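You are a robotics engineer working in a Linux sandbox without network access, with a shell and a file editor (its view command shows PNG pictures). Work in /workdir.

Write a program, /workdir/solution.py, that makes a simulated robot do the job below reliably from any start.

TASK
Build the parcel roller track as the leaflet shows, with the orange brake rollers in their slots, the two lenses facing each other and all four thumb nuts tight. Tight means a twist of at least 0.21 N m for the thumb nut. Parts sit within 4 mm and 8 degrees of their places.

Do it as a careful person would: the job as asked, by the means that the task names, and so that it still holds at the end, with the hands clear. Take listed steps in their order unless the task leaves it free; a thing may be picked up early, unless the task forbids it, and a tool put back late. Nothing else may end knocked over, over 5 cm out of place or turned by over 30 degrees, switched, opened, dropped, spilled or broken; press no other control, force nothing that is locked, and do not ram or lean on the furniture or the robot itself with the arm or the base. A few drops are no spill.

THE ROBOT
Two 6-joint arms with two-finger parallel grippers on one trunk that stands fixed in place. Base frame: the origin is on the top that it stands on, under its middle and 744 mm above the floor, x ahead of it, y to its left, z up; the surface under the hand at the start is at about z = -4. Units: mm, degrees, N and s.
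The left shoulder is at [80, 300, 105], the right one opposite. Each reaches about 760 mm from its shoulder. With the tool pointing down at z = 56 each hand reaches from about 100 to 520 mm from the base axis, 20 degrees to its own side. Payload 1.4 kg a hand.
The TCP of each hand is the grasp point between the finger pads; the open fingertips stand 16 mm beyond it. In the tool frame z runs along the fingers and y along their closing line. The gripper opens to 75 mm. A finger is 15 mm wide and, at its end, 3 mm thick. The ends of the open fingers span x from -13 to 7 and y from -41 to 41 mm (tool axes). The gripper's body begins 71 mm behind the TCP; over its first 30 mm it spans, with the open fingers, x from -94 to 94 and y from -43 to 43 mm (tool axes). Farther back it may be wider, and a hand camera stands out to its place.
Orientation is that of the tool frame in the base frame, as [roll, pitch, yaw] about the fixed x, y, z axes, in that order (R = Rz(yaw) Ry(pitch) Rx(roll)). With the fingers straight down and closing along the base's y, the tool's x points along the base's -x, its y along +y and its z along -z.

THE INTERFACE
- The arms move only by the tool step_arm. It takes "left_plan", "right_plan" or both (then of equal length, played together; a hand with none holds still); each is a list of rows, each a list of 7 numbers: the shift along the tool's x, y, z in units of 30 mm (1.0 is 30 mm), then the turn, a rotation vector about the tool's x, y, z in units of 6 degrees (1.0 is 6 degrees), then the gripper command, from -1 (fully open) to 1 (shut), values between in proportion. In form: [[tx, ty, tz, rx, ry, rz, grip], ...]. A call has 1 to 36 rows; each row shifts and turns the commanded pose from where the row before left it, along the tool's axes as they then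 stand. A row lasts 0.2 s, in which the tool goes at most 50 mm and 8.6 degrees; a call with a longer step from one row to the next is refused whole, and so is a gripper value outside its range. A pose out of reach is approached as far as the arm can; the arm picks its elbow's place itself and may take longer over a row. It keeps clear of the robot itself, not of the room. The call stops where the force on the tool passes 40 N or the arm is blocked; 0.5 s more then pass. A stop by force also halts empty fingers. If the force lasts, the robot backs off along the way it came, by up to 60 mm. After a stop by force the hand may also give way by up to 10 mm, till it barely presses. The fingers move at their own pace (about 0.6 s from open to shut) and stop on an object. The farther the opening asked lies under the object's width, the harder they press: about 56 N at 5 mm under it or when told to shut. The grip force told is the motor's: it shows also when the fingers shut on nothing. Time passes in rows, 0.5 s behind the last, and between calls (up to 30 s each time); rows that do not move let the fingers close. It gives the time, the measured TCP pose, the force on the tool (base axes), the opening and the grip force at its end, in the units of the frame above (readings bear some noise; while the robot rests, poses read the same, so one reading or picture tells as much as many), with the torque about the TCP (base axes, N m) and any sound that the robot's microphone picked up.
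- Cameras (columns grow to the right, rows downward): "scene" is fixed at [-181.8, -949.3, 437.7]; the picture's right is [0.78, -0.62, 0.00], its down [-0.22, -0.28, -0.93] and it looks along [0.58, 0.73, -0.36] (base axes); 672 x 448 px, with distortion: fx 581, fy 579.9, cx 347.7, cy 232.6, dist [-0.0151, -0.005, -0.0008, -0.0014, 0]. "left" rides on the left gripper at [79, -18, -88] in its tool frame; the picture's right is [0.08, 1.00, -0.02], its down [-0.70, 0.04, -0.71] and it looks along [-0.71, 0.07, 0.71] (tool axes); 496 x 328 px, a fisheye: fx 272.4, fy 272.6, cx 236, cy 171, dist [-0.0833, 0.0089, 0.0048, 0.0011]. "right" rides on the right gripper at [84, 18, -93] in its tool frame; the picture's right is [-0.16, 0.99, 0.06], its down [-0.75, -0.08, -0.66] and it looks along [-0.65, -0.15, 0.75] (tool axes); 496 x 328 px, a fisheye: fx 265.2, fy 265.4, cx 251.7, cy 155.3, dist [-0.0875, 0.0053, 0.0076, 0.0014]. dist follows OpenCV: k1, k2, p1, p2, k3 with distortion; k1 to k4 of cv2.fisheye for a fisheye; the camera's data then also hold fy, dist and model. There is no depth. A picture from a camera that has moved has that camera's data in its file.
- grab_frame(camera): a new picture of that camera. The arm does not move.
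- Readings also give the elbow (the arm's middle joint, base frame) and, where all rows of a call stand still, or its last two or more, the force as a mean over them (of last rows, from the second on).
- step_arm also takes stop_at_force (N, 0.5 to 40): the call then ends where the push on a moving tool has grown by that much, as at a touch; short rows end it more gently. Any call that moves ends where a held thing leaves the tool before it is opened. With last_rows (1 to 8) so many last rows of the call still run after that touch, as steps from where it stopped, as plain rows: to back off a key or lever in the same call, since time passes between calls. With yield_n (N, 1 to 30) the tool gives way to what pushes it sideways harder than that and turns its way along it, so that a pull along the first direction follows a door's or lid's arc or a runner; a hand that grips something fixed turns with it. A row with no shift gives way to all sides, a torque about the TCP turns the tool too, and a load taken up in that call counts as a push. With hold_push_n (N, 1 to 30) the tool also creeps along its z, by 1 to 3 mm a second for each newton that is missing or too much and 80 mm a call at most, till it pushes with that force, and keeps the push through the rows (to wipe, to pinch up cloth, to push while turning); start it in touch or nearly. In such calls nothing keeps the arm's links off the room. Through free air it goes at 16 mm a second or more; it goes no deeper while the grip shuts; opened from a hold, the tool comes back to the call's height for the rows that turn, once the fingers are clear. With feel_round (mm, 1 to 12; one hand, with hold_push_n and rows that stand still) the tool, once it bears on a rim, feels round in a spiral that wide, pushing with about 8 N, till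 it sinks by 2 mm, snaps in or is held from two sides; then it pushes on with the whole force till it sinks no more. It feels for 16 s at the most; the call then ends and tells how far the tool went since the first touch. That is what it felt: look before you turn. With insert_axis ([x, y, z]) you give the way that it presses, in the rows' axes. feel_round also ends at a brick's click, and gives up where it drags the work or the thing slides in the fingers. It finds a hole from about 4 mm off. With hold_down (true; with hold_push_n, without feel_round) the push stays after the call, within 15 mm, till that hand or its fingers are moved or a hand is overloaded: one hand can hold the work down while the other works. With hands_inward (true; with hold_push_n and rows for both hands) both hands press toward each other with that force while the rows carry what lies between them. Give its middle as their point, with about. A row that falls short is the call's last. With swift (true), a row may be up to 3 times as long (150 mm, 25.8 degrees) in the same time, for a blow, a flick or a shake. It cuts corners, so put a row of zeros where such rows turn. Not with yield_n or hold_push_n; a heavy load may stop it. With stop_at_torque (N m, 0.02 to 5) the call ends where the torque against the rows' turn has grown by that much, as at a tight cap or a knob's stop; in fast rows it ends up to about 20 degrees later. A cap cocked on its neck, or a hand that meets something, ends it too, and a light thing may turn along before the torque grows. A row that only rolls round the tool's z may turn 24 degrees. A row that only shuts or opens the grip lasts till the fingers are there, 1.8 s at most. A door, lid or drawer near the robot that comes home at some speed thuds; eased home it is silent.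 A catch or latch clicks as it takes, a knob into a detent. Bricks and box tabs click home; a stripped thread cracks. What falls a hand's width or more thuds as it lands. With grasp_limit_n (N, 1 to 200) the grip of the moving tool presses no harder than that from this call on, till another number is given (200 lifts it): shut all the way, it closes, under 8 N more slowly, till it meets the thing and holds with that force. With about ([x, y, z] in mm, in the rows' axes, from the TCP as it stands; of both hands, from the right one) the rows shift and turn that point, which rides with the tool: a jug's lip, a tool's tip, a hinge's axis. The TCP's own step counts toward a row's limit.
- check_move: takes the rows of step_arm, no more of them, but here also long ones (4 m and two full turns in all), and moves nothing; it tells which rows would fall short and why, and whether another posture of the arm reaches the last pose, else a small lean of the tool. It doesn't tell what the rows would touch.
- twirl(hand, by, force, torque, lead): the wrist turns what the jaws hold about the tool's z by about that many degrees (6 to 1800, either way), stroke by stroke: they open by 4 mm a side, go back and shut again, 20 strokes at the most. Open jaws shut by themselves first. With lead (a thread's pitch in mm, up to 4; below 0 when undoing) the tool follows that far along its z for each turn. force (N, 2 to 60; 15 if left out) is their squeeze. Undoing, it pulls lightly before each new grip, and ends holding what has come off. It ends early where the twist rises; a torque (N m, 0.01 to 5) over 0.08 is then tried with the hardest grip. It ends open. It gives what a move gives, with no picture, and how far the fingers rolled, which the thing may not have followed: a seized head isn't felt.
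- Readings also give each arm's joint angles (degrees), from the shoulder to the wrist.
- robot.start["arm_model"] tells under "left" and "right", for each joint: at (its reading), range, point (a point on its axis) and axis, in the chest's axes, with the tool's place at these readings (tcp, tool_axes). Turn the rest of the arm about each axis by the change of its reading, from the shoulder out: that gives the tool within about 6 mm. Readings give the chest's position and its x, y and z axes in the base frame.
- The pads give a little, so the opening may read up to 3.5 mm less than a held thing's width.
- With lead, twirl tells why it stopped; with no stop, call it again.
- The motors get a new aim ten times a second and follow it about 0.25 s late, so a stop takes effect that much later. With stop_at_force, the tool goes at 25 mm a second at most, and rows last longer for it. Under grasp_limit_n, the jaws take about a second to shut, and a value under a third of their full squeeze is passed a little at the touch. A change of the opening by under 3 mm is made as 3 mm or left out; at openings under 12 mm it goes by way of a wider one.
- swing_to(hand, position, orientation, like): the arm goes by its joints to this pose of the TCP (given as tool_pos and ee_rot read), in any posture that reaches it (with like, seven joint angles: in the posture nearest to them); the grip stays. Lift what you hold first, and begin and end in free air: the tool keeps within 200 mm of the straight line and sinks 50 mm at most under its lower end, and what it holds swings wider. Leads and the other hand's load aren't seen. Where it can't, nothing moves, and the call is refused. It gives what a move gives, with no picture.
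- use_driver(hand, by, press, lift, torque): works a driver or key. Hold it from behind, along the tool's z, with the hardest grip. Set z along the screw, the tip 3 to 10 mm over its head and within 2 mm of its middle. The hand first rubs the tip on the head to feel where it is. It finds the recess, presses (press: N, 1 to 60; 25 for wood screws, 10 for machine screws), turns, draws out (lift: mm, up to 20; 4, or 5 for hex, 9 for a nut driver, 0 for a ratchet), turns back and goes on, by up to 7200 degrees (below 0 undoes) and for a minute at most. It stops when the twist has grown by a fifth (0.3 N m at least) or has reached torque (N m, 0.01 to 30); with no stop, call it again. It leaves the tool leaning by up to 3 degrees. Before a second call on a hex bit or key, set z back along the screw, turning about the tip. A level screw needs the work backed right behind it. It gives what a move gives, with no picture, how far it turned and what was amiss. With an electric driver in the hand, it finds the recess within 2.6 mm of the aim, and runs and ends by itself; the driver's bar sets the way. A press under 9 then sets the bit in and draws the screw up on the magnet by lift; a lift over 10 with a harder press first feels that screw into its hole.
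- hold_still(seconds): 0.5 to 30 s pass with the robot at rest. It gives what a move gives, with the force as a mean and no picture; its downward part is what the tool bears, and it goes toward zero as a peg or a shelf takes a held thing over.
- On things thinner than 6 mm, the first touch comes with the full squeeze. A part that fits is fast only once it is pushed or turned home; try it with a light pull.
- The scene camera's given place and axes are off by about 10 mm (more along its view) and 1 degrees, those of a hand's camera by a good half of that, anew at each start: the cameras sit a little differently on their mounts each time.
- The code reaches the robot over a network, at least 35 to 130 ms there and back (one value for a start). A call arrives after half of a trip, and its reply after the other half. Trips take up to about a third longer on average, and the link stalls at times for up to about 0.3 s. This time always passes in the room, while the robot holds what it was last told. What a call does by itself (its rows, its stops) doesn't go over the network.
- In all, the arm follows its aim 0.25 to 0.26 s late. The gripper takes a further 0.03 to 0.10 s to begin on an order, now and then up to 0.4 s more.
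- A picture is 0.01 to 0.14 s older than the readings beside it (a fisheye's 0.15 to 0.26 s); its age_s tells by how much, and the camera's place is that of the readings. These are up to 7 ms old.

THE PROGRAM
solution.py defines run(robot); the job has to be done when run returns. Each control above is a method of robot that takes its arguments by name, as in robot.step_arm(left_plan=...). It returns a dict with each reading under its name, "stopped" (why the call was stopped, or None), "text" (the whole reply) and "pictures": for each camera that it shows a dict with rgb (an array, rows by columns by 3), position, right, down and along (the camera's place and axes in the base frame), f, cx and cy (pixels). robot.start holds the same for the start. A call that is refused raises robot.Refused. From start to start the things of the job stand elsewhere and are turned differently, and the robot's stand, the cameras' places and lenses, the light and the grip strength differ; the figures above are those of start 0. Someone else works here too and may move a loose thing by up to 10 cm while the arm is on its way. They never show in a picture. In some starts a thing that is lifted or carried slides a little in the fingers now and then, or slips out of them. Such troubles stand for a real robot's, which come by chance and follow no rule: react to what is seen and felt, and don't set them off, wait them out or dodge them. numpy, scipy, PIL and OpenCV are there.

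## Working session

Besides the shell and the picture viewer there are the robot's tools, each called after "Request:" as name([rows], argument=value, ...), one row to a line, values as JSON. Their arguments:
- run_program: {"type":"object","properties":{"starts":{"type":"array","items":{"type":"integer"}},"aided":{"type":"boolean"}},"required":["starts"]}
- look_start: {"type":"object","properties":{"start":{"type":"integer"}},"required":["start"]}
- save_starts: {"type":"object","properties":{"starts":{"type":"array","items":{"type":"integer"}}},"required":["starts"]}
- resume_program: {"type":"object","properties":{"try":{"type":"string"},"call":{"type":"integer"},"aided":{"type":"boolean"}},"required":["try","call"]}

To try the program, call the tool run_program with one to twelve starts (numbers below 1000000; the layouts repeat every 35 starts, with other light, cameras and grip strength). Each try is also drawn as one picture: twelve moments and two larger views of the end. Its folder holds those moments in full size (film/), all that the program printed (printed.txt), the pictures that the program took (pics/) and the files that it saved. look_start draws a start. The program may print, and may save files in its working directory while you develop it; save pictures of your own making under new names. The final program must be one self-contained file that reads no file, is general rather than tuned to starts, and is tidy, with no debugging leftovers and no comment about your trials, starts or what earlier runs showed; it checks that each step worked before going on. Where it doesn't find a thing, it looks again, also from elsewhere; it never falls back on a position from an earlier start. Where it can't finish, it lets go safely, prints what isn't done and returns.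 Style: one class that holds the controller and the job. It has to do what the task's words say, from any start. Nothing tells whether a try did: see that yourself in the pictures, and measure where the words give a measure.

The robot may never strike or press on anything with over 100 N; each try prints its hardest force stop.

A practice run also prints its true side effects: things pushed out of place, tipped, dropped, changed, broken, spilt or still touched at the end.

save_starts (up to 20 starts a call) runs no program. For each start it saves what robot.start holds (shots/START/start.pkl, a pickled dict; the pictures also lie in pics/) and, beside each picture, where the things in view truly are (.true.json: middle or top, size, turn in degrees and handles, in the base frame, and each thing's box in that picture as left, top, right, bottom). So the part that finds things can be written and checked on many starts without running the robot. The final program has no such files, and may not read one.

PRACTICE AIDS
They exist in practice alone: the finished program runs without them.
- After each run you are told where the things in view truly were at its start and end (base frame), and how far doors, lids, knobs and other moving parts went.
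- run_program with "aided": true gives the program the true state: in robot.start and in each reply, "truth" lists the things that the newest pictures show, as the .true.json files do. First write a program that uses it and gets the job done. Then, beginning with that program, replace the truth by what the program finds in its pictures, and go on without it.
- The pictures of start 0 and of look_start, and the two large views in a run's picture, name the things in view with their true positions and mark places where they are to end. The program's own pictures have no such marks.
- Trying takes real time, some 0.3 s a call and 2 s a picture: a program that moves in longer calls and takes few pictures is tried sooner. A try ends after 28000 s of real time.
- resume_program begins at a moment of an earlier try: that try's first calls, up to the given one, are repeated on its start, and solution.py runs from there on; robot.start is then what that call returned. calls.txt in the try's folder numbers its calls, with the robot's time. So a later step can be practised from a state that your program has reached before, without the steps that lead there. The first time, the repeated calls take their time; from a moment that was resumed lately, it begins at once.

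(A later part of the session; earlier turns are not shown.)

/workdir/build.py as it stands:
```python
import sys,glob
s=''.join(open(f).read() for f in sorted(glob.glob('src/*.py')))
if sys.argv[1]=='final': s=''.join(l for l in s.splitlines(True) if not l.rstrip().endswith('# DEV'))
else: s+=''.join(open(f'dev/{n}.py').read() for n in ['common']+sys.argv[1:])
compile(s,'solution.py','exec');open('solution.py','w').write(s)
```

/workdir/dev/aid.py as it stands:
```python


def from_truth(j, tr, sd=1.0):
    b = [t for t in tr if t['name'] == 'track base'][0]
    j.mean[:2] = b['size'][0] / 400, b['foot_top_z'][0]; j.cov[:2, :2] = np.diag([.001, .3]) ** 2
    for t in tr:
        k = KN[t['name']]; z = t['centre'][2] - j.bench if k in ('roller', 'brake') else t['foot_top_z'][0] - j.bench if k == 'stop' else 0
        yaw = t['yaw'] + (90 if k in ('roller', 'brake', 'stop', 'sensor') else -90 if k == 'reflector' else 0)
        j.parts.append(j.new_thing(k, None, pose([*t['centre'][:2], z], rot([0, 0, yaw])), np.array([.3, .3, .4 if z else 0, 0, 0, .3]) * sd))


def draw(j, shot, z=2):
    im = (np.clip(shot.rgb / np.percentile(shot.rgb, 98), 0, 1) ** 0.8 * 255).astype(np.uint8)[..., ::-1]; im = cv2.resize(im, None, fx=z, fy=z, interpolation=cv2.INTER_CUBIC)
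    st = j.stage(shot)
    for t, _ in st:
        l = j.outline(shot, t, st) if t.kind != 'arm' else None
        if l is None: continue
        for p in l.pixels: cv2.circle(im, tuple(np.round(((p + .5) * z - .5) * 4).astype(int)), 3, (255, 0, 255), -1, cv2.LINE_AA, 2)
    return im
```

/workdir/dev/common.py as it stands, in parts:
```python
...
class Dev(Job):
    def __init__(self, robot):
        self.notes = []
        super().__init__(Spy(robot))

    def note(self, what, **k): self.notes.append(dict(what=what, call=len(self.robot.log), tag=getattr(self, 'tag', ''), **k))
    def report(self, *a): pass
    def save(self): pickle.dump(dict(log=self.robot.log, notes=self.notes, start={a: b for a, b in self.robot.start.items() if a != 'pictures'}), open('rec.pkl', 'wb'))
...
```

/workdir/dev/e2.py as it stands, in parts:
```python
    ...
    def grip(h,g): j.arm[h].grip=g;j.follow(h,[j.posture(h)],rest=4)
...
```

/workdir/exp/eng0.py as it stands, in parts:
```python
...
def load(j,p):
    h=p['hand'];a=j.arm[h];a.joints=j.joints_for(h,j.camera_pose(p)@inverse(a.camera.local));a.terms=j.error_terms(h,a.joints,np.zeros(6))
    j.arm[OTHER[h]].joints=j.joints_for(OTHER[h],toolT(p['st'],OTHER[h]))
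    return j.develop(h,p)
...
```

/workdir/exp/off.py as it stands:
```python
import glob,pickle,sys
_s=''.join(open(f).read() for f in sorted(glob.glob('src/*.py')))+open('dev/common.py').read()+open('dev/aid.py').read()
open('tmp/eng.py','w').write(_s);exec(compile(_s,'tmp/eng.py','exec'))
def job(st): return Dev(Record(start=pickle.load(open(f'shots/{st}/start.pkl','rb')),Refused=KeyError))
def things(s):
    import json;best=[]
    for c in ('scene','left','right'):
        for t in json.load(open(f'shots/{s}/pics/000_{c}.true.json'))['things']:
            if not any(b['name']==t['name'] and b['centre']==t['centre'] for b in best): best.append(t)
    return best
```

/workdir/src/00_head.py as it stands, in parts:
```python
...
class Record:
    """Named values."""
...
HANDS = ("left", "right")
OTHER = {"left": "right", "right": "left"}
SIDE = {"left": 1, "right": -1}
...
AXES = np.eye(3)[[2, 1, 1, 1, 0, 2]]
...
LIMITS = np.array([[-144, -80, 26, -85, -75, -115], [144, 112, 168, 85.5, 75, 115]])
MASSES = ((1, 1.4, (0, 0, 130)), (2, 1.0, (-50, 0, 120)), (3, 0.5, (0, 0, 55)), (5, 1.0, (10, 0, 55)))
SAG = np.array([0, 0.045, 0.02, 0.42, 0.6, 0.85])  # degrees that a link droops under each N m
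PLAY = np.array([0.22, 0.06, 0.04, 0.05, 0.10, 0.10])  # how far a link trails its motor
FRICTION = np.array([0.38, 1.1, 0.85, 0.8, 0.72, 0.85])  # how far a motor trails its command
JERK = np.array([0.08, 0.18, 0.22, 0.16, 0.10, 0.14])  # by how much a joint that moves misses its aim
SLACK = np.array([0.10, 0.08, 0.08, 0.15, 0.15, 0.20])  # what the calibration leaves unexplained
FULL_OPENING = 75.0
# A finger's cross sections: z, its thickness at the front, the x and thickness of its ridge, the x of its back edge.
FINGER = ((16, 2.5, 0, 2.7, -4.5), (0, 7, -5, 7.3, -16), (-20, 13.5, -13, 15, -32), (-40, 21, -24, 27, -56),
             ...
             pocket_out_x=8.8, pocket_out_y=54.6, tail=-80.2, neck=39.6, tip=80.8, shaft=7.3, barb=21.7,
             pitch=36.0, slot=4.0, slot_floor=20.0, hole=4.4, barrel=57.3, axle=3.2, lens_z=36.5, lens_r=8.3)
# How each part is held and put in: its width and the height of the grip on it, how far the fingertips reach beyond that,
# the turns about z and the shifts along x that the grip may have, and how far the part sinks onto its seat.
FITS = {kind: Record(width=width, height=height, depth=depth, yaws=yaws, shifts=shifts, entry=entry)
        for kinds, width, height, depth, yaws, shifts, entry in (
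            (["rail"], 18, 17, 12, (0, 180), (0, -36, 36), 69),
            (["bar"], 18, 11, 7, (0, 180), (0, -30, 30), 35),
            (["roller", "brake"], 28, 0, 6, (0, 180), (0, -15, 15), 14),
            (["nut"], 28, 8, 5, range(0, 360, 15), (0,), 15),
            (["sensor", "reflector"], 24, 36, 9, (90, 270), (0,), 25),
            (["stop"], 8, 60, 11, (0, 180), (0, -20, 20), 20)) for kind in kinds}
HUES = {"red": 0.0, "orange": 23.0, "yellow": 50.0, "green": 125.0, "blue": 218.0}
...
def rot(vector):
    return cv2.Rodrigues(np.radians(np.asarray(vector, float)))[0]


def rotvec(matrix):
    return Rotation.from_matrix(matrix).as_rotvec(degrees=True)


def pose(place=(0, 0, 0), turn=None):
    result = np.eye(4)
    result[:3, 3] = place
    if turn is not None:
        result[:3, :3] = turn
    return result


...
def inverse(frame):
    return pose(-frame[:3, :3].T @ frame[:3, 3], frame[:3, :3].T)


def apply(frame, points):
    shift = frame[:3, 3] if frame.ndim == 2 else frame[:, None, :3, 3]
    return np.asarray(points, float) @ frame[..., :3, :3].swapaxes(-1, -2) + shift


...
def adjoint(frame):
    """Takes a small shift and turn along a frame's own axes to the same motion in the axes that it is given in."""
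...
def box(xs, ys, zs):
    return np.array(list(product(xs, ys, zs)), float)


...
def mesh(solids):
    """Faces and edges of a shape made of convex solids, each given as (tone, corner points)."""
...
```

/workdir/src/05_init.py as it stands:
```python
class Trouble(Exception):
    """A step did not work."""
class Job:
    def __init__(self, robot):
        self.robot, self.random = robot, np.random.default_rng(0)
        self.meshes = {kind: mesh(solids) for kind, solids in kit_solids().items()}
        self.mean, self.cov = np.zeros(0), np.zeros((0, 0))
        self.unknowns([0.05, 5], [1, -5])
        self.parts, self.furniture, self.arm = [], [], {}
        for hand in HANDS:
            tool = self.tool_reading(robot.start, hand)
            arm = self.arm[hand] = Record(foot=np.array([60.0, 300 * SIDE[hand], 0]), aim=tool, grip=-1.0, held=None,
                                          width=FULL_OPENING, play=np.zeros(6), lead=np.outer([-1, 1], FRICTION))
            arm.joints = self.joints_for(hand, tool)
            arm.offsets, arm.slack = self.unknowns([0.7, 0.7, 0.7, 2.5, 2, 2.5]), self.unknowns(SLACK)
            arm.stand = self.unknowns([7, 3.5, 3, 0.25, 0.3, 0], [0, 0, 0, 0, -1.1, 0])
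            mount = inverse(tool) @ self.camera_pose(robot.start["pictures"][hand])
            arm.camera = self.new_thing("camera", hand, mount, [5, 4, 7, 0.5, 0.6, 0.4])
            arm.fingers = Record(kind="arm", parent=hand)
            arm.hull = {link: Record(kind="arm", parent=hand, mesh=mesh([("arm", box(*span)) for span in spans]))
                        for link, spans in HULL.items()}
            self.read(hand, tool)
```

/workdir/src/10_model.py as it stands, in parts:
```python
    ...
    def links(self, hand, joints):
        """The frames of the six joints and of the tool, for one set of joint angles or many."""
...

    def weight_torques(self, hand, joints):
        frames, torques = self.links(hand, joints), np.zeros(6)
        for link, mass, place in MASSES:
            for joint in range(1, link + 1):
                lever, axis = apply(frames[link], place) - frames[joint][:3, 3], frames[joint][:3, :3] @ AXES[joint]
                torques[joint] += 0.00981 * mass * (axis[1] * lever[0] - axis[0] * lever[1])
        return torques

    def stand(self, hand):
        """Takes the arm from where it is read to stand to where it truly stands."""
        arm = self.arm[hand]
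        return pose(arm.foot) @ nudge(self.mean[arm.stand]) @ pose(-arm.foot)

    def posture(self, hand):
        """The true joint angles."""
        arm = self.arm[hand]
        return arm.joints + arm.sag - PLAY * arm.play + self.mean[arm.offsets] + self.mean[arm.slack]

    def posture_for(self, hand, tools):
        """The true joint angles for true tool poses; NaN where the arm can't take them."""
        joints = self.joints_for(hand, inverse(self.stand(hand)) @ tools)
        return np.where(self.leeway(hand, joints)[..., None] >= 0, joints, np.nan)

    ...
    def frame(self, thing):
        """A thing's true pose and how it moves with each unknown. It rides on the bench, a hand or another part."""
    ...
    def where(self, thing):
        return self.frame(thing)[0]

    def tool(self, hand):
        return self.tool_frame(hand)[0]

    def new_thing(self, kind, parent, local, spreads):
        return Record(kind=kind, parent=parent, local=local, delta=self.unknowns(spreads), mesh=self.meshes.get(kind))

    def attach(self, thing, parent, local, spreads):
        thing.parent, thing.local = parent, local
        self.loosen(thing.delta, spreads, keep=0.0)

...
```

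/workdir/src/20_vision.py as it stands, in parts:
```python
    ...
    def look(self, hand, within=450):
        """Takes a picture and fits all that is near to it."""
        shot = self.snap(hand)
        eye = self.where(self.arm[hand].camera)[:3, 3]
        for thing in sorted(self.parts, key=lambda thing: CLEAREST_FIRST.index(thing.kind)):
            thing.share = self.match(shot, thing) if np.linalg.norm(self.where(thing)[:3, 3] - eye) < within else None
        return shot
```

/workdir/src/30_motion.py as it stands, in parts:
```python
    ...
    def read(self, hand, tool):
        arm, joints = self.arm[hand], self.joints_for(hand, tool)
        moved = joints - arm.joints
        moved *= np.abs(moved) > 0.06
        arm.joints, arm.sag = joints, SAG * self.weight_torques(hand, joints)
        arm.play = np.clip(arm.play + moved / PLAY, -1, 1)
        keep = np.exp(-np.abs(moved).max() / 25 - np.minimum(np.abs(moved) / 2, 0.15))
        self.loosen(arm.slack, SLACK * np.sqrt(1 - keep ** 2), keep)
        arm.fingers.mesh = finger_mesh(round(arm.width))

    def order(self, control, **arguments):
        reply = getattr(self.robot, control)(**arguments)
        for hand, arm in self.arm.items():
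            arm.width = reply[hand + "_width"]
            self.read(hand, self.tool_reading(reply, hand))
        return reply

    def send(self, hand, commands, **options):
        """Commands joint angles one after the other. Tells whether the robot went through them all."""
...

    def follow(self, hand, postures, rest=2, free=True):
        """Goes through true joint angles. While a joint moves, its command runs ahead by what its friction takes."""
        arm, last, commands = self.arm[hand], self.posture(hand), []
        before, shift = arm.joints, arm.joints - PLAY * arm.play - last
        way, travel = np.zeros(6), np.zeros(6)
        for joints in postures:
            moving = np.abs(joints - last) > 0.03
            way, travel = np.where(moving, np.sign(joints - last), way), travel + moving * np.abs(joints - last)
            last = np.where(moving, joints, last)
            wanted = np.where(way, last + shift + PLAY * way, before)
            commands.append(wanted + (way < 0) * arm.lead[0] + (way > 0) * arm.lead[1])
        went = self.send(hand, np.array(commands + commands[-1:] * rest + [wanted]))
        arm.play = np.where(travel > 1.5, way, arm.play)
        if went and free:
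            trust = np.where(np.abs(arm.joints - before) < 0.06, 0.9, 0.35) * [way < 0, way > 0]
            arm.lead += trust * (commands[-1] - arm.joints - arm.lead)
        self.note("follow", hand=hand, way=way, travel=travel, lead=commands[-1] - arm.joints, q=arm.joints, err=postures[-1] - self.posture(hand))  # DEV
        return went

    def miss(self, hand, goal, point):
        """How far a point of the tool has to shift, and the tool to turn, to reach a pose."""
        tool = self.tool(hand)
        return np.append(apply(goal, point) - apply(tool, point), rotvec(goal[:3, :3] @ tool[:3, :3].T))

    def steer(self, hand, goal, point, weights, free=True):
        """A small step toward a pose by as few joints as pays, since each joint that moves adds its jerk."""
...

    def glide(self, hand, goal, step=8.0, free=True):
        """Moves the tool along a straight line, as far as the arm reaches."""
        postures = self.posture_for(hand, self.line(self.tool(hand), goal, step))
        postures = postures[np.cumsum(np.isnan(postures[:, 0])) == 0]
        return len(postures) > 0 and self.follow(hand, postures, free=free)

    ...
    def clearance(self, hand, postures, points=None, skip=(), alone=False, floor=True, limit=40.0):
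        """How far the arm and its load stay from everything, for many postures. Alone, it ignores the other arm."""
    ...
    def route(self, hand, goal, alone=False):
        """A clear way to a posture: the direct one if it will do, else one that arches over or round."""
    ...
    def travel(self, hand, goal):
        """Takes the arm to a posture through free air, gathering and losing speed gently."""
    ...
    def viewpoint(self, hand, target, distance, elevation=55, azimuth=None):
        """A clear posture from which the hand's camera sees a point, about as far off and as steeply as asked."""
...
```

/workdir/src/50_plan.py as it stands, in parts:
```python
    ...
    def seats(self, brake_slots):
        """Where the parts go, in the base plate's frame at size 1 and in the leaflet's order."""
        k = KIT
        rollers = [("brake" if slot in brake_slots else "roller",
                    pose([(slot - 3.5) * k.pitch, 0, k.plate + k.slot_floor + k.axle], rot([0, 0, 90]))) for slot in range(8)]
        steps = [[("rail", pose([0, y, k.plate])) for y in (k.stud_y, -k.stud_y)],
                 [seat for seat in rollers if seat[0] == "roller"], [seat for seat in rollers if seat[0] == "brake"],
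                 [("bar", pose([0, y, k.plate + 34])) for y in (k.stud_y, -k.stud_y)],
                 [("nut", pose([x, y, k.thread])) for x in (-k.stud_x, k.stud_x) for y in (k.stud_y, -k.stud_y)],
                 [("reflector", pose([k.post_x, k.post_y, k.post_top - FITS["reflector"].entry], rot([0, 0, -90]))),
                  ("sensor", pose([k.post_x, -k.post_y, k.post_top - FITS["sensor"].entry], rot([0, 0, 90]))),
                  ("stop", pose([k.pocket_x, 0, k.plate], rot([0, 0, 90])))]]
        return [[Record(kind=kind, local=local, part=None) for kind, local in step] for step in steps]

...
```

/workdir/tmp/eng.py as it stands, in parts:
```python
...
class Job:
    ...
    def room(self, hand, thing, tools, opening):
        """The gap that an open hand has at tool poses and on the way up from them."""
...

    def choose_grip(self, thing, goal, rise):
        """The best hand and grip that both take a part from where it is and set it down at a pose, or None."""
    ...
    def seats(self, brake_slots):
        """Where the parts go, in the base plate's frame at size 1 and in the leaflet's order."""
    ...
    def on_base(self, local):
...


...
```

```bash
cd /workdir; python3 - <<'E'
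s=open('src/00_head.py').read()
s=s.replace("FULL_OPENING = 75.0\n","REST = {hand: np.array([15.0 * SIDE[hand], -35, 75, 78, 0, 0]) for hand in HANDS}\nFULL_OPENING = 75.0\n")
open('src/00_head.py','w').write(s)
E
cat > src/60_handle.py <<'E'

    # ---- Handling

    def set_grip(self, hand, width, wait=True):
        arm = self.arm[hand]
        arm.grip = float(np.clip(1 - 2 * width / FULL_OPENING, -1, 1))
        if wait:
            self.order("step_arm", **{hand + "_plan": [[0] * 6 + [arm.grip]] * 3})

    def go(self, hand, posture):
        """Travels to a posture, sending the other arm to rest if it is in the way."""
        other = OTHER[hand]
        crowded = self.clearance(hand, posture[None], limit=70) < self.clearance(hand, posture[None], limit=70, alone=True)
        apart = np.linalg.norm(self.links(hand, posture)[-1][:3, 3] - self.tool(other)[:3, 3]) > 300
        if crowded or not apart or self.route(hand, posture) is None:
            self.rest(other)
        self.travel(hand, posture)

    def rest(self, hand):
        if np.abs(self.posture(hand) - REST[hand]).max() > 5:
            self.travel(hand, REST[hand])

    def above(self, hand, tool, most):
        """The posture as high over a tool pose as the arm reaches, up to a given height."""
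        postures = self.posture_for(hand, np.array([pose([0, 0, lift]) @ tool for lift in np.arange(most, -1, -3)]))
        postures = postures[np.isfinite(postures[:, 0])]
        if not len(postures):
            raise Trouble(f"out of the {hand} arm's reach")
        return postures[0]

    def settle(self, hand, goal, point, weights, tolerance, tries=6):
        for _ in range(tries):
            if np.linalg.norm(weights * self.miss(hand, goal, point)) < tolerance:
                break
            self.steer(hand, goal, point, weights)

    def pick(self, hand, thing, grip):
        arm, width = self.arm[hand], FITS[thing.kind].width * self.size

        def aim(lift=0.0):
            return pose([0, 0, lift]) @ self.where(thing) @ grip

        gap = self.room(hand, thing, aim()[None], width + 8)[0]
        self.set_grip(hand, width + np.clip(4 + gap, 7, 16), wait=False)
        self.go(hand, self.above(hand, aim(), 60))
        self.look(hand)
        self.glide(hand, aim(thing.mesh.high[2] * self.size - grip[2, 3] + 20))
        self.look(hand)
        self.glide(hand, aim(), step=6)
        self.settle(hand, aim(), [0, 0, 10], np.array([1, 1, 0.8, 0.3, 0.3, 0.6]), 1.2, tries=3)
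        self.say("at grip", self.miss(hand, aim(), [0, 0, 10]))  # DEV
        self.set_grip(hand, 0)
        self.say("width", arm.width, width)  # DEV
        local = inverse(self.tool(hand)) @ self.where(thing)
        nominal = inverse(grip)
        centre = self.size * np.array([0, 0, FITS[thing.kind].height])
        turn = rot([0, rotvec(local[:3, :3] @ nominal[:3, :3].T)[1], 0]) @ nominal[:3, :3]
        self.attach(thing, hand, pose(apply(local, centre) * (1, 0, 1) - turn @ centre, turn), [1, 0.6, 1, 0.7, 1.5, 0.5])
        arm.held = thing
        self.glide(hand, pose([0, 0, 60]) @ self.tool(hand))
        self.look(hand)
        self.say("held", thing.share, self.mean[thing.delta])  # DEV

    def doubt(self, thing, points):
        """How well points of a part are known against the base plate, across the vertical."""
        (frame, slopes), base_slopes = self.frame(thing), self.frame(self.base)[1]
        moves = np.array([adjoint(pose(-point))[:2] @ (slopes - base_slopes) for point in apply(frame, points)])
        return np.sqrt(np.einsum("pij,jk,pik->p", moves, self.cov, moves))

    def place(self, hand, thing, seat, variant):
        arm, fit = self.arm[hand], FITS[thing.kind]
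        entry, reach = fit.entry * self.size, thing.mesh.high[0] * self.size
        weights = np.array([1, 1, 0.25, 0.6, 0.6, max(np.radians(reach), 0.3)])
        ends = np.outer([-0.92, 0.92], [reach, 0, 0])

        def held():
            return inverse(self.tool(hand)) @ self.where(thing)

        def aim(lift):
            return pose([0, 0, lift]) @ self.on_base(seat.local) @ variant @ inverse(held())

        def show(what):  # DEV
            e = apply(inverse(self.on_base(seat.local) @ variant) @ self.where(thing), ends) - ends  # DEV
            self.say(what, e.ravel(), "sd", self.doubt(thing, ends), "sh", np.array([thing.share or 0, self.base.share or 0]), self.mean[thing.delta], self.robot.last.get(hand + "_ft_force", ""))  # DEV

        self.go(hand, self.above(hand, aim(entry), 30))
        self.look(hand)
        show("hover")  # DEV
        self.glide(hand, aim(entry + 6), step=5)
        self.look(hand)
        show("near")  # DEV
        if thing.kind in ("rail", "bar"):
            for end in apply(self.where(thing), ends):
                view = self.viewpoint(OTHER[hand], end, 190, 40)
                if view is not None:
                    self.travel(OTHER[hand], view)
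                    self.look(OTHER[hand])
                    show("other")  # DEV
        self.settle(hand, aim(entry + 3), held()[:3, 3], weights, 0.8)
        self.look(hand)
        show("set")  # DEV
        self.settle(hand, aim(entry + 3), held()[:3, 3], weights, 0.8)
        self.steer(hand, aim(entry - 3), held()[:3, 3], weights, free=False)
        show("in")  # DEV
        self.glide(hand, aim(entry - 12), step=3, free=False)
        show("in2")  # DEV
        self.glide(hand, aim(-5), step=5, free=False)
        show("down")  # DEV
        self.look(hand)
        show("down")  # DEV
        self.set_grip(hand, fit.width * self.size + 5)
        arm.held, seat.part = None, thing
        self.attach(thing, self.base, seat.local @ variant, [1, 1, 2, 1, 1, 0.5])
        self.glide(hand, pose([0, 0, 70]) @ self.tool(hand), step=6)
        self.look(hand)
        self.say("after", thing.share, self.mean[thing.delta], "base", self.mean[self.base.delta])  # DEV
E
python3 - <<'E'
s=open('/workdir/dev/common.py').read()
s=s.replace("    def report(","    def say(self, *a): print(len(self.robot.log), *[round(x, 2) if isinstance(x, float) else x for x in a], file=self.out, flush=True)\n    def report(").replace("self.notes = []","self.notes = []; self.out = open('say.txt', 'w') if hasattr(robot, 'step_arm') else sys.stdout")
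open('/workdir/dev/common.py','w').write(s)
E
cat >> dev/aid.py <<'E'


def aided_start(j):
    from_truth(j,j.robot.start['truth']);j.base=j.parts[0];B=j.where(j.base)
    x=max(j.where(p)[0,3] for p in j.parts if p.kind=='bar')
    j.furniture.append(j.new_thing('arm',None,pose([x+70,B[1,3],0],B[:3,:3]@rot([0,0,90])),[0]*6));j.furniture[0].mesh=mesh([('arm',np.vstack([box((0,150),(-230,230),[0]),box((110,150),(-230,230),[300])]))])
    j.furniture.append(j.new_thing('arm',None,np.eye(4),[0]*6));j.furniture[1].mesh=mesh([('arm',box((-150,90),(-60,60),(0,500)))])
    for h in HANDS:j.rest(h)
    for h in HANDS:
        for x,d,el,az in((0,330,55,None),(-150,200,60,-60),(-260,200,80,30),(-300,170,50,-50),(-100,200,85,None)):
            q=j.viewpoint(h,apply(B,[x*SIDE[h],0,20]),d,el,None if az is None else az*SIDE[h])
            if q is not None: j.travel(h,q);j.look(h)
        j.rest(h)
E
cat > dev/e3.py <<'E'
def main(j):
    aided_start(j)
    for step in j.seats((4,6))[:2]:
        for kind in dict.fromkeys(s.kind for s in step):
            S=sorted([s for s in step if s.kind==kind],key=lambda s:j.on_base(s.local)[1,3]);P=sorted([p for p in j.parts if p.kind==kind],key=lambda p:j.where(p)[1,3])
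            for s,p in list(zip(S,P))[:3]:
                b=j.choose_grip(p,j.on_base(s.local),FITS[kind].entry*j.size+15);j.say('==',kind,b.hand,b.cost,b.grip[:3,2],b.grip[:3,3])
                j.pick(b.hand,p,b.grip);j.place(b.hand,p,s,b.variant)
E
python3 build.py aid e3
```

```text
(no output)
```

Request:
run_program(starts=[19], aided=true)

```text
start 19: the program ran to its end; ended at 296 s after 157 calls; force stops 0; side effects: none; picture: runs/011_start19/film.png
truly, at the start (base frame, mm): track base middle [250.0, -1.0, 36.0], turned -86.0 degrees; slotted rail middle [372.0, 173.0, 13.0], turned -90.0 degrees; guide bar middle [426.0, 227.0, 6.0], turned -88.0 degrees; slotted rail middle [406.0, -243.0, 13.0], turned -85.0 degrees; guide bar middle [455.0, -218.0, 6.0], turned -83.0 degrees; roller middle [244.0, 430.0, 16.0], turned -83.0 degrees; roller middle [227.0, -421.0, 16.0], turned -91.0 degrees; roller middle [259.0, 316.0, 16.0], turned -83.0 degrees; roller middle [231.0, -248.0, 16.0], turned -91.0 degrees; brake roller middle [266.0, 259.0, 16.0], turned -83.0 degrees; roller middle [229.0, -363.0, 16.0], turned -91.0 degrees; brake roller middle [252.0, 373.0, 16.0], turned -83.0 degrees; roller middle [230.0, -306.0, 16.0], turned -91.0 degrees; end stop middle [255.0, -505.0, 39.0], turned 80.0 degrees; light sensor middle [538.0, 395.0, 21.0], turned 168.0 degrees; reflector middle [369.0, 435.0, 21.0], turned 110.0 degrees
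truly, at the end (base frame, mm): track base middle [250.0, -1.0, 36.0], turned -86.0 degrees; slotted rail middle [317.0, 3.0, 26.0], turned -86.0 degrees; guide bar middle [426.0, 227.0, 6.0], turned -88.0 degrees; slotted rail middle [181.0, -5.0, 26.0], turned 94.0 degrees; guide bar middle [455.0, -218.0, 6.0], turned -83.0 degrees; roller middle [244.0, 430.0, 16.0], turned -83.0 degrees; roller middle [258.0, -125.0, 34.0], turned -87.0 degrees; roller middle [259.0, 316.0, 16.0], turned -83.0 degrees; roller middle [231.0, -248.0, 16.0], turned -91.0 degrees; brake roller middle [266.0, 259.0, 16.0], turned -83.0 degrees; roller middle [253.0, -54.0, 34.0], turned -87.0 degrees; brake roller middle [252.0, 373.0, 16.0], turned -83.0 degrees; roller middle [249.0, 17.0, 34.0], turned -87.0 degrees; end stop middle [255.0, -505.0, 39.0], turned 80.0 degrees; light sensor middle [538.0, 395.0, 21.0], turned 168.0 degrees; reflector middle [369.0, 435.0, 21.0], turned 110.0 degrees
```

```bash
cd /workdir; cat runs/011_start19/say.txt
```

```text
24 == rail right 2.61 [ 0.  0. -1.] [-0.    0.   20.85]
29 at grip [-0.15 -0.3   0.11 -0.07  0.28  0.08]
30 width 17.6 17.84
32 held 0.69 [-0.21 -0.38 -0.29 -0.43  1.08 -0.4 ]
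35 hover [ 2.79  2.38 95.59  2.78  5.18 95.14] sd [0.65 0.64] sh [0.61 0.69] [-0.07 -0.39 -0.18 -0.4   1.09 -0.43] 
37 near [ 2.06 -1.55 72.35  2.05 -0.82 73.36] sd [0.55 0.54] sh [0.63 0.63] [-0.09 -0.37 -0.18 -0.4   1.07 -0.42] 
42 set [ 0.47  0.47 72.91  0.46 -0.19 71.25] sd [0.5  0.49] sh [0.63 0.7 ] [-0.06 -0.38 -0.13 -0.42  1.05 -0.42] 
43 in [-0.09 -0.04 69.57 -0.2   0.01 61.28] sd [0.68 0.67] sh [0.63 0.7 ] [-0.06 -0.38 -0.13 -0.42  1.05 -0.42] [1.2, -1.2, -1.2]
44 in2 [-0.22 -0.29 56.31 -0.22 -0.25 55.4 ] sd [0.99 0.99] sh [0.63 0.7 ] [-0.06 -0.38 -0.13 -0.42  1.05 -0.42] [0.1, -2.0, -3.4]
45 down [-1.49  1.67  0.07 -1.5  -0.13 -2.71] sd [1.39 1.46] sh [0.63 0.7 ] [-0.06 -0.38 -0.13 -0.42  1.05 -0.42] [0.2, 0.0, 3.6]
46 down [-2.15  2.34  0.64 -2.18 -0.33 -3.1 ] sd [0.51 0.52] sh [0.64 0.84] [-0.18 -0.33  0.02 -0.4   1.2  -0.42] 
49 after 0.76 [-0.77  1.32 -1.58 -0.75  0.63 -0.21] base [-0.17 -0.17  0.    0.    0.   -0.19]
49 == rail left 3.89 [ 0.1   0.   -0.99] [-0.42  0.   20.83]
55 at grip [ 0.25 -0.24 -0.74 -0.01  0.06 -0.13]
56 width 17.6 17.84
58 held 0.54 [-1.11  0.45 -0.59  0.29 -0.01 -0.19]
60 hover [-1.2  -2.05 94.83 -1.21 -3.32 93.23] sd [0.43 0.45] sh [0.42 0.83] [-1.05  0.38 -0.65  0.29  0.07 -0.19] 
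62 near [-0.75 -0.65 67.65 -0.77 -0.07 64.66] sd [0.35 0.38] sh [0.4  0.83] [-1.02  0.36 -0.7   0.27  0.04 -0.2 ] 
64 other [ 0.13  0.07 68.17  0.12  0.87 66.54] sd [0.49 0.44] sh [0.55 0.51] [-1.01  0.43 -0.65  0.21 -0.02 -0.15] 
71 set [-1.73 -1.1  69.36 -1.74  0.42 69.53] sd [0.32 0.33] sh [0.41 0.82] [-1.04  0.41 -0.71  0.17 -0.06 -0.17] 
78 in [-1.02 -0.66 62.17 -1.02 -0.56 63.71] sd [1.08 1.04] sh [0.41 0.82] [-1.04  0.41 -0.71  0.17 -0.06 -0.17] [0.0, -0.4, -1.5]
79 in2 [-0.19 -0.28 55.35 -0.19 -0.6  53.92] sd [1.18 1.2 ] sh [0.41 0.82] [-1.04  0.41 -0.71  0.17 -0.06 -0.17] [-0.3, -0.8, -2.7]
80 down [-0.61 -0.32  0.47 -0.61 -0.08 -0.64] sd [1.39 1.46] sh [0.41 0.82] [-1.04  0.41 -0.71  0.17 -0.06 -0.17] [0.9, -2.3, 5.0]
81 down [-0.62 -0.12  0.03 -0.62 -0.3  -0.45] sd [0.28 0.3 ] sh [0.56 0.88] [-1.04  0.4  -0.71  0.15 -0.07 -0.18] 
84 after 0.79 [-0.75 -0.34 -0.48  0.51  0.15  0.01] base [-0.   -0.3   0.    0.    0.   -0.16]
84 == roller right 0.63 [ 0.  0. -1.] [-0.  0. 10.]
89 at grip [ 0.28 -0.25 -0.09 -0.17 -0.26  0.  ]
90 width 26.7 27.74
92 held 0.71 [ 1.14  0.56  0.37 -0.05  0.93  0.56]
95 hover [ 4.02 -1.84 42.06  4.02 -2.45 43.31] sd [0.24 0.28] sh [0.61 0.72] [1.27 0.54 0.59 0.22 0.83 0.5 ] 
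97 near [-0.67  1.26 19.98 -0.67  1.56 20.56] sd [0.21 0.23] sh [0.66 0.77] [1.15 0.5  0.64 0.43 0.78 0.45] 
99 set [ 0.08 -1.13 16.83  0.08 -0.75 17.24] sd [0.19 0.21] sh [0.63 0.75] [1.18 0.52 0.67 0.61 0.71 0.47] 
101 in [-0.22 -0.39 12.8  -0.23  0.07 10.92] sd [0.67 0.65] sh [0.63 0.75] [1.18 0.52 0.67 0.61 0.71 0.47] [1.2, -0.2, -1.2]
102 in2 [-0.53  0.3   4.14 -0.53  0.76  3.99] sd [0.87 0.88] sh [0.63 0.75] [1.18 0.52 0.67 0.61 0.71 0.47] [-0.5, 0.0, -0.6]
103 down [-0.5   0.47  2.76 -0.5   0.94  2.85] sd [0.92 0.93] sh [0.63 0.75] [1.18 0.52 0.67 0.61 0.71 0.47] [1.9, -0.6, 6.2]
104 down [-0.4  -0.21  3.3  -0.4  -0.3   3.06] sd [0.17 0.2 ] sh [0.59 0.77] [1.22 0.5  0.68 0.77 0.77 0.43] 
107 after 0.77 [-0.03 -0.73  2.95 -0.25  0.48 -0.72] base [-0.1  -0.11  0.    0.    0.   -0.16]
107 == roller right 0.8 [-0.1   0.   -0.99] [1.05 0.   9.95]
112 at grip [-0.05  0.22 -0.54 -0.17  0.1   0.1 ]
113 width 26.7 27.72
115 held 0.74 [ 0.48  0.38  0.56 -0.08  0.58  0.58]
117 hover [ 0.99 -0.98 41.97  0.99 -1.71 41.83] sd [0.23 0.26] sh [0.62 0.71] [ 0.44  0.34  0.64 -0.09  0.66  0.52] 
119 near [ 0.72  0.92 20.47  0.72  1.19 20.54] sd [0.2  0.22] sh [0.61 0.76] [ 0.43  0.31  0.67 -0.18  0.68  0.48] 
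122 set [ 0.72 -0.09 17.87  0.71  0.17 17.15] sd [0.18 0.2 ] sh [0.58 0.72] [ 0.45  0.29  0.68 -0.29  0.71  0.45] 
126 in [-0.12 -0.48 14.78 -0.14 -0.44 12.55] sd [0.51 0.52] sh [0.58 0.72] [ 0.45  0.29  0.68 -0.29  0.71  0.45] [0.0, 0.1, 0.1]
127 in2 [-1.86  0.12  4.13 -1.87  0.46  2.26] sd [0.83 0.85] sh [0.58 0.72] [ 0.45  0.29  0.68 -0.29  0.71  0.45] [-0.2, -0.1, 0.6]
128 down [-1.24  0.7   3.82 -1.25  1.02  2.3 ] sd [0.88 0.89] sh [0.58 0.72] [ 0.45  0.29  0.68 -0.29  0.71  0.45] [0.3, 0.0, 5.8]
129 down [-0.75 -0.72  4.27 -0.76 -0.79  2.51] sd [0.17 0.19] sh [0.45 0.75] [ 0.5   0.32  0.72 -0.24  0.73  0.45] 
132 after 0.71 [-0.59 -0.77  2.89 -0.12  0.08 -0.37] base [-0.11 -0.02  0.    0.    0.   -0.17]
132 == roller right 1.15 [-0.1   0.   -0.99] [1.05 0.   9.95]
138 at grip [-0.75  0.04 -0.48  0.04  0.81 -0.12]
139 width 26.7 27.72
141 held 0.8 [-0.08  0.38 -0.12  0.1  -0.04  0.87]
143 hover [ 1.54  0.03 43.62  1.54  0.99 43.41] sd [0.23 0.24] sh [0.7  0.68] [-0.07  0.31 -0.01  0.48  0.1   0.76] 
145 near [ 0.29 -0.57 20.57  0.29 -1.01 20.85] sd [0.2  0.21] sh [0.64 0.67] [0.01 0.32 0.07 0.68 0.24 0.73] 
149 set [-0.86  0.41 19.56 -0.86  0.48 18.07] sd [0.18 0.19] sh [0.58 0.68] [0.03 0.33 0.13 0.81 0.37 0.71] 
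151 in [ 0.39  0.51 13.78  0.37  0.58 11.78] sd [0.61 0.61] sh [0.58 0.68] [0.03 0.33 0.13 0.81 0.37 0.71] [0.2, 0.2, 1.4]
152 in2 [-0.43 -0.57  3.92 -0.43 -0.51  3.4 ] sd [0.87 0.87] sh [0.58 0.68] [0.03 0.33 0.13 0.81 0.37 0.71] [0.0, -0.1, -0.9]
153 down [-0.09 -0.01  2.79 -0.09  0.03  2.5 ] sd [0.91 0.91] sh [0.58 0.68] [0.03 0.33 0.13 0.81 0.37 0.71] [2.5, 1.8, 6.3]
154 down [-0.7  -0.65  3.65 -0.7  -0.7   2.97] sd [0.17 0.17] sh [0.43 0.71] [0.06 0.34 0.19 0.81 0.51 0.67] 
157 after 0.77 [-0.51 -0.88  3.5  -0.36  0.24 -0.95] base [-0.11  0.15  0.    0.    0.   -0.18]
```

```bash
cd /workdir; cat > exp/t6.py <<'E'
from off import *
d=pickle.load(open(sys.argv[1]+'/rec.pkl','rb'));j=job(0)
for n in d['notes']:
    if n['what']=='follow' and int(sys.argv[2])<=n['call']<=int(sys.argv[3]):
        h=n['hand'];F=np.array(j.links(h,n['q']));ax=np.einsum('kij,kj->ki',F[:6,:3,:3],AXES);J=np.cross(ax,F[6,:3,3]-F[:6,:3,3])
        print(n['call'],h[0],' | '.join(f"{n['way'][k]*n['travel'][k]:6.2f} {n['lead'][k]:5.2f}" for k in range(6)),J[1:5,2].round(),d['log'][n['call']-1][2][h+'_ft_force'])
E
python3 exp/t6.py runs/011_start19 54 83
```

```text
55 l  -0.14 -0.80 |   1.90  1.21 |   4.82  0.62 |  -7.06 -0.83 |   0.03  0.77 |  -0.08 -1.06 [-315. -218.   18.  -18.] [0.1, -0.5, 0.2]
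57 l   0.11  0.15 |  -3.23 -2.15 |  -9.69 -1.59 |  12.93  0.82 |   0.00 -0.08 |   0.11  0.69 [-310. -223.   26.  -18.] [-0.6, -0.6, -3.0]
59 l -24.80 -0.89 |  15.18  1.17 | -35.73 -2.26 |  17.03  1.30 |   1.57  0.45 | -28.77 -1.39 [-367. -221.   27.   -7.] [-2.0, 1.8, -3.6]
61 l   0.03  0.23 |  -0.74 -2.10 |   5.65 -0.09 |  -5.49 -0.21 |  -0.29 -1.03 |  -0.18 -1.17 [-369. -224.   28.   -8.] [-1.2, -0.1, -2.5]
63 r  16.15  0.36 |  38.59  1.19 |  29.28  0.90 |  -7.73 -1.05 | -38.87 -1.39 | -50.85 -0.94 [-257. -244.    8.  -71.] [-0.8, 0.3, 1.1]
65 l   0.00 -0.02 |  -0.50 -2.42 |   0.00 -0.30 |   0.00  0.23 |   0.00 -0.12 |   0.00 -0.01 [-369. -224.   27.   -7.] [1.6, -1.3, -1.0]
66 l   0.00  0.05 |  -0.60 -1.91 |   0.00 -0.53 |   0.00  0.25 |   0.11  0.71 |   0.00 -0.02 [-368. -227.   25.   -7.] [-0.4, 0.9, -2.4]
67 l   0.00  0.00 |   0.00  0.00 |   0.00 -0.03 |  -0.20 -0.77 |   0.00  0.00 |   0.00  0.00 [-368. -227.   25.   -7.] [-1.0, -0.3, -2.0]
68 l   0.00  0.06 |   0.00  0.00 |   0.00  0.05 |  -0.20 -0.43 |   0.00 -0.06 |   0.00 -0.01 [-370. -229.   22.   -7.] [-0.3, 0.3, -1.7]
69 l   0.00  0.01 |   0.00  0.06 |   0.00 -0.30 |   0.36  1.10 |  -0.22 -1.15 |   0.00 -0.02 [-368. -227.   25.   -8.] [1.5, -1.5, -2.1]
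70 l   0.00 -0.03 |  -0.29 -2.29 |   0.00 -0.11 |   0.00  0.10 |  -0.24 -1.17 |   0.00  0.07 [-368. -227.   24.   -8.] [1.4, -1.0, -1.6]
72 l   0.00 -0.01 |  -0.25 -2.57 |   0.00 -0.44 |  -0.28 -0.34 |   0.26  0.87 |   0.25  0.93 [-369. -228.   24.   -7.] [1.1, -1.4, -1.3]
73 l   0.00 -0.08 |  -0.63 -2.55 |   0.00 -0.41 |   0.00  0.05 |   0.16  0.78 |   0.21  0.73 [-367. -228.   24.   -7.] [2.0, -4.8, 1.4]
74 l   0.00  0.02 |  -0.44 -2.25 |   0.00 -0.22 |  -0.39 -0.64 |   0.00  0.02 |   0.00 -0.04 [-368. -231.   21.   -7.] [0.0, 0.1, -1.7]
75 l   0.00 -0.06 |   0.00  0.09 |   0.00 -0.36 |  -0.32 -0.51 |   0.00 -0.04 |  -0.16 -1.22 [-368. -231.   20.   -7.] [1.2, -1.8, -1.1]
76 l   0.00  0.04 |   0.00 -0.09 |   0.00  0.05 |  -0.26 -0.48 |   0.00  0.05 |   0.00  0.06 [-369. -233.   19.   -7.] [-0.3, -0.1, -1.0]
77 l   0.00  0.00 |   0.00  0.00 |   0.00  0.00 |   0.00  0.00 |   0.00  0.00 |   0.00  0.00 [-369. -233.   19.   -7.] [1.2, -1.0, -2.2]
78 l   0.00  0.02 |   0.73  1.08 |   0.00 -0.38 |   0.00  0.10 |   0.00  0.04 |   0.00 -0.15 [-368. -228.   24.   -7.] [0.0, -0.4, -1.5]
79 l  -0.14 -0.73 |   0.48  1.03 |   0.76  0.15 |  -1.07 -0.36 |  -0.24 -0.84 |  -0.10 -1.14 [-369. -227.   26.   -9.] [-0.3, -0.8, -2.7]
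80 l   0.00 -0.13 |   1.43  1.34 |  11.38  1.20 | -12.99 -1.69 |   0.17  1.00 |  -0.07 -1.11 [-369. -222.   25.   -8.] [0.9, -2.3, 5.0]
83 l   0.14  0.32 |   1.45  2.38 | -14.03 -2.77 |  15.28  1.47 |   0.00 -0.03 |   0.14  0.85 [-366. -229.   23.   -8.] [-1.3, 1.5, -0.1]
```

```bash
cd /workdir; cat > exp/t7.py <<'E'
from off import *
j=job(0);R={}
for f in sorted(glob.glob('runs/008*/rec.pkl')+glob.glob('runs/010*/rec.pkl')):
    for n in pickle.load(open(f,'rb'))['notes']:
        if n['what']=='follow' and n['tag']!='sync':R.setdefault((f[14:16],n['hand']),[]).append((n['way'],n['travel'],n['lead'],j.weight_torques(n['hand'],n['q'])))
for k in range(6):
    print('joint',k+1)
    for key,L in list(R.items())+[('all',sum(R.values(),[]))]:
        w,t,l,g=np.array(L)[:,:,k].T;m=t>.3;big=t>6
        A=np.c_[np.ones(len(w)),g,w,w*abs(g),w*big][m];c=np.linalg.lstsq(A,l[m],rcond=None)[0]
        if key=='all' or k in(1,2):print(' ',key,c,(A@c-l[m]).std().round(2),'g',g.mean().round(2),g.std().round(2))
E
python3 exp/t7.py
```

```text
joint 1
  all [0.01 0.   0.44 0.   0.08] 0.18 g 0.0 0.0
joint 2
  ('11', 'left') [ 0.05 -0.02  0.53  0.09 -0.01] 0.2 g 7.59 1.05
  ('11', 'right') [-0.03 -0.02  0.2   0.14 -0.14] 0.1 g 6.41 0.99
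  ('12', 'left') [-0.01 -0.03  0.31  0.12  0.13] 0.13 g 6.94 1.96
  ('12', 'right') [-0.16  0.    0.25  0.13  0.09] 0.1 g 6.24 1.74
  ('28', 'left') [ 0.24 -0.04  0.41  0.1   0.12] 0.16 g 6.94 2.26
  ('28', 'right') [ 0.04 -0.04  0.42  0.11  0.11] 0.14 g 5.84 2.22
  all [ 0.06 -0.03  0.44  0.1   0.07] 0.17 g 6.62 1.93
joint 3
  ('11', 'left') [-2.03  0.35 -2.26  0.66  0.1 ] 0.23 g 5.06 0.17
  ('11', 'right') [ 4.22 -0.88  0.8   0.03 -0.11] 0.2 g 5.05 0.11
  ('12', 'left') [-0.02 -0.02 -0.68  0.34  0.04] 0.2 g 4.98 0.3
  ('12', 'right') [-1.25  0.21 -0.54  0.3   0.11] 0.19 g 4.97 0.29
  ('28', 'left') [-0.36 -0.01  0.72  0.06  0.02] 0.23 g 4.96 0.41
  ('28', 'right') [-0.34  0.05 -0.13  0.2   0.09] 0.24 g 4.94 0.43
  all [-0.47  0.05 -0.05  0.21  0.05] 0.26 g 4.99 0.32
joint 4
  all [-0.    0.01  0.8   0.25  0.05] 0.23 g 0.12 0.31
joint 5
  all [ 0.   -0.61  0.62  1.2   0.13] 0.23 g -0.02 0.09
joint 6
  all [-0.    0.66  0.81  1.59  0.16] 0.18 g -0.0 0.01
```

```bash
cd /workdir; python3 - <<'E'
s=open('src/00_head.py').read()
s=s.replace('''FRICTION = np.array([0.38, 1.1, 0.85, 0.8, 0.72, 0.85])  # how far a motor trails its command
''','''GIVE = np.degrees(1 / np.array([80, 80, 80, 10, 10, 10]))  # degrees that a motor yields to each N m
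FRICTION = np.array([0.44, 0.36, 0.36, 0.76, 0.66, 0.82])  # how far an unloaded motor trails its command
DRAG = np.array([0, 0.12, 0.125, 0.4, 0.6, 0.6])  # how much farther under each N m
''')
s=s.replace("shifts=shifts, entry=entry)","shifts=shifts, entry=entry, weight=weight)").replace("shifts, entry in","shifts, entry, weight in")
for a,b in(("36), 69)","36), 69, 2.7)"),("30), 35)","30), 35, 1.3)"),("15), 14)","15), 11, 0.6)"),("(0,), 15)","(0,), 15, 0.1)"),("(0,), 25)","(0,), 25, 0.3)"),("20), 20))","20), 20, 0.7))")):
    assert a in s;s=s.replace(a,b)
s=s.replace("and how far the part sinks onto its seat.","how far the part sinks onto its seat, and its weight in N.")
s=s.replace("slot_floor=20.0,","slot_floor=20.5, axis=38.0,")
open('src/00_head.py','w').write(s)
s=open('src/50_plan.py').read().replace("k.plate + k.slot_floor + k.axle","k.axis");open('src/50_plan.py','w').write(s)
s=open('src/10_model.py').read()
a=s.index('    def weight_torques(');b=s.index('    def stand(')
s=s[:a]+'''    def torques(self, hand, joints, weights):
        """What the joints bear in N m under weights, each given as (link, N, place on the link)."""
        frames = np.array(self.links(hand, joints))
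        axes, torques = np.einsum("kij,kj->ki", frames[:6, :3, :3], AXES), np.zeros(6)
        for link, weight, place in weights:
            levers = apply(frames[link], place) - frames[:6, :3, 3]
            torques += weight / 1000 * np.cross(levers, axes)[:, 2] * (np.arange(6) <= link)
        return torques

'''+s[b:]
open('src/10_model.py','w').write(s)
s=open('src/00_head.py').read()
s=s.replace("MASSES = ((1, 1.4, (0, 0, 130)), (2, 1.0, (-50, 0, 120)), (3, 0.5, (0, 0, 55)), (5, 1.0, (10, 0, 55)))","WEIGHTS = [(1, 13.7, (0, 0, 130)), (2, 9.8, (-50, 0, 120)), (3, 4.9, (0, 0, 55)), (5, 9.8, (10, 0, 55))]")
open('src/00_head.py','w').write(s)
s=open('src/05_init.py').read().replace("lead=np.outer([-1, 1], FRICTION)","trim=np.zeros((2, 6))");open('src/05_init.py','w').write(s)
s=open('src/30_motion.py').read()
s=s.replace("self.weight_torques(hand, joints)","self.torques(hand, joints, WEIGHTS)")
a=s.index('    def follow(');b=s.index('    def miss(')
s=s[:a]+'''    def follow(self, hand, postures, rest=2, free=True, push=0.0):
        """Goes through true joint angles. While a joint moves, its command runs ahead by what its friction takes.

        In free air it learns that friction. With a push (N) it bears down so hard for a moment at the end.
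        """
        arm, last, commands = self.arm[hand], self.posture(hand), []
        before, shift = arm.joints, arm.joints - PLAY * arm.play + arm.sag - last
        load = [(6, FITS[arm.held.kind].weight * self.size ** 3, arm.held.local[:3, 3])] if arm.held else []
        way, travel = np.zeros(6), np.zeros(6)
        for joints in postures:
            moving = np.abs(joints - last) > 0.03
            way, travel = np.where(moving, np.sign(joints - last), way), travel + moving * np.abs(joints - last)
            last = np.where(moving, joints, last)
            own, borne = self.torques(hand, last, WEIGHTS), self.torques(hand, last, load)
            neutral = np.where(way, last + shift - SAG * own + PLAY * way, before) - GIVE * borne - 0.03 * own
            commands.append(neutral + way * (FRICTION + DRAG * np.abs(own + borne)) + (way < 0) * arm.trim[0] + (way > 0) * arm.trim[1])
        pressing = commands[-1] + GIVE * self.torques(hand, last, [(6, push, (0, 0, 10))])
        went = self.send(hand, np.array(commands + [pressing] * rest + [neutral]))
        arm.play = np.where(travel > 1.5, way, arm.play)
        if went and free:
            trust = np.where(np.abs(arm.joints - before) < 0.06, 0.8, 0.3) * [way < 0, way > 0]
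            arm.trim = np.clip(arm.trim + trust * (last - self.posture(hand)), -0.9, 0.9)
        self.note("follow", hand=hand, way=way, travel=travel, lead=commands[-1] - arm.joints, q=arm.joints, err=postures[-1] - self.posture(hand), held=arm.held and arm.held.kind, free=free)  # DEV
        return went

'''+s[b:]
s=s.replace("def glide(self, hand, goal, step=8.0, free=True):","def glide(self, hand, goal, step=8.0, **manner):").replace("self.follow(hand, postures, free=free)","self.follow(hand, postures, **manner)")
open('src/30_motion.py','w').write(s)
s=open('src/60_handle.py').read()
s=s.replace("aim(entry + 6), step=5","aim(entry + 10), step=5")
s=s.replace('''        self.glide(hand, aim(entry - 12), step=3, free=False)
''','''        if thing.kind == "nut": return aim, show  # DEV
        self.glide(hand, aim(entry - 12), step=3, free=False)
''').replace('''        self.glide(hand, aim(-5), step=5, free=False)
        show("down")  # DEV
''','''        self.glide(hand, aim(-3), step=5, free=False)
        show("down")  # DEV
        for push in (6, 12, 20):
            self.follow(hand, [self.posture(hand)], rest=4, free=False, push=push)
            show("push")  # DEV
''')
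open('src/60_handle.py','w').write(s)
s=open('dev/common.py').read()
s=s.replace("    def report(",'''    def checkpoint(self, name, **more):
        import types
        class P(pickle.Pickler):
            def reducer_override(s, o): return (types.SimpleNamespace, (), vars(o)) if isinstance(o, Record) else NotImplemented
        n = len(self.robot.log) + getattr(self, 'n0', 0)
        with open(f'cp_{n:04d}_{name}.pkl', 'wb') as f: P(f).dump(({k: v for k, v in vars(self).items() if k not in ('robot', 'out', 'notes', 'album')} | dict(n0=n), more))
    def restore(self, path):
        class U(pickle.Unpickler):
            def find_class(s, m, n): return Record if n == 'SimpleNamespace' else super().find_class(m, n)
        st, more = U(open(path, 'rb') if isinstance(path, str) else path).load(); vars(self).update(st); return Record(**more)
    def report(''',1)
open('dev/common.py','w').write(s)
s=open('build.py').read()
s=s.replace("else: s+=","else: s+=''.join('\\nimport io,zlib,base64\\nCP=io.BytesIO(zlib.decompress(base64.b64decode(%r)))\\n'%base64.b64encode(zlib.compress(open(n,'rb').read())) for n in sys.argv[1:] if n.endswith('.pkl'))+").replace("+sys.argv[1:])","+sys.argv[1:] if not n.endswith('.pkl'))").replace("import sys,glob","import sys,glob,zlib,base64")
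open('build.py','w').write(s)
E
cat > dev/e3.py <<'E'
def main(j):
    aided_start(j);S=j.seats((4,6));P=lambda k:sorted([p for p in j.parts if p.kind==k],key=lambda p:j.where(p)[1,3])[0]
    j.parts.append(j.new_thing('nut',None,pose([170,272,0]),[1,1,0,0,0,0]))
    for s in (S[0][1],S[3][1],S[5][2],S[5][0],S[4][1]):
        p=P(s.kind);b=j.choose_grip(p,j.on_base(s.local),FITS[s.kind].entry*j.size+15);j.say('==',s.kind,b.hand,b.cost,b.grip[:3,2],b.grip[:3,3])
        j.pick(b.hand,p,b.grip);j.checkpoint(s.kind,b=b,p=p,s=s);r=j.place(b.hand,p,s,b.variant)
    aim,show=r;h=b.hand
    j.glide(h,aim(7),step=3,free=False);show('in2');j.look(h);show('in2');j.checkpoint('tw',b=b,p=p,s=s)
    for k in range(3):
        r=j.order('twirl',hand=h,by=1800,force=20,torque=0.3,lead=1.5);show('twirl');j.say(r['text'][-500:])
E
python3 build.py aid e3
```

```text
(no output)
```

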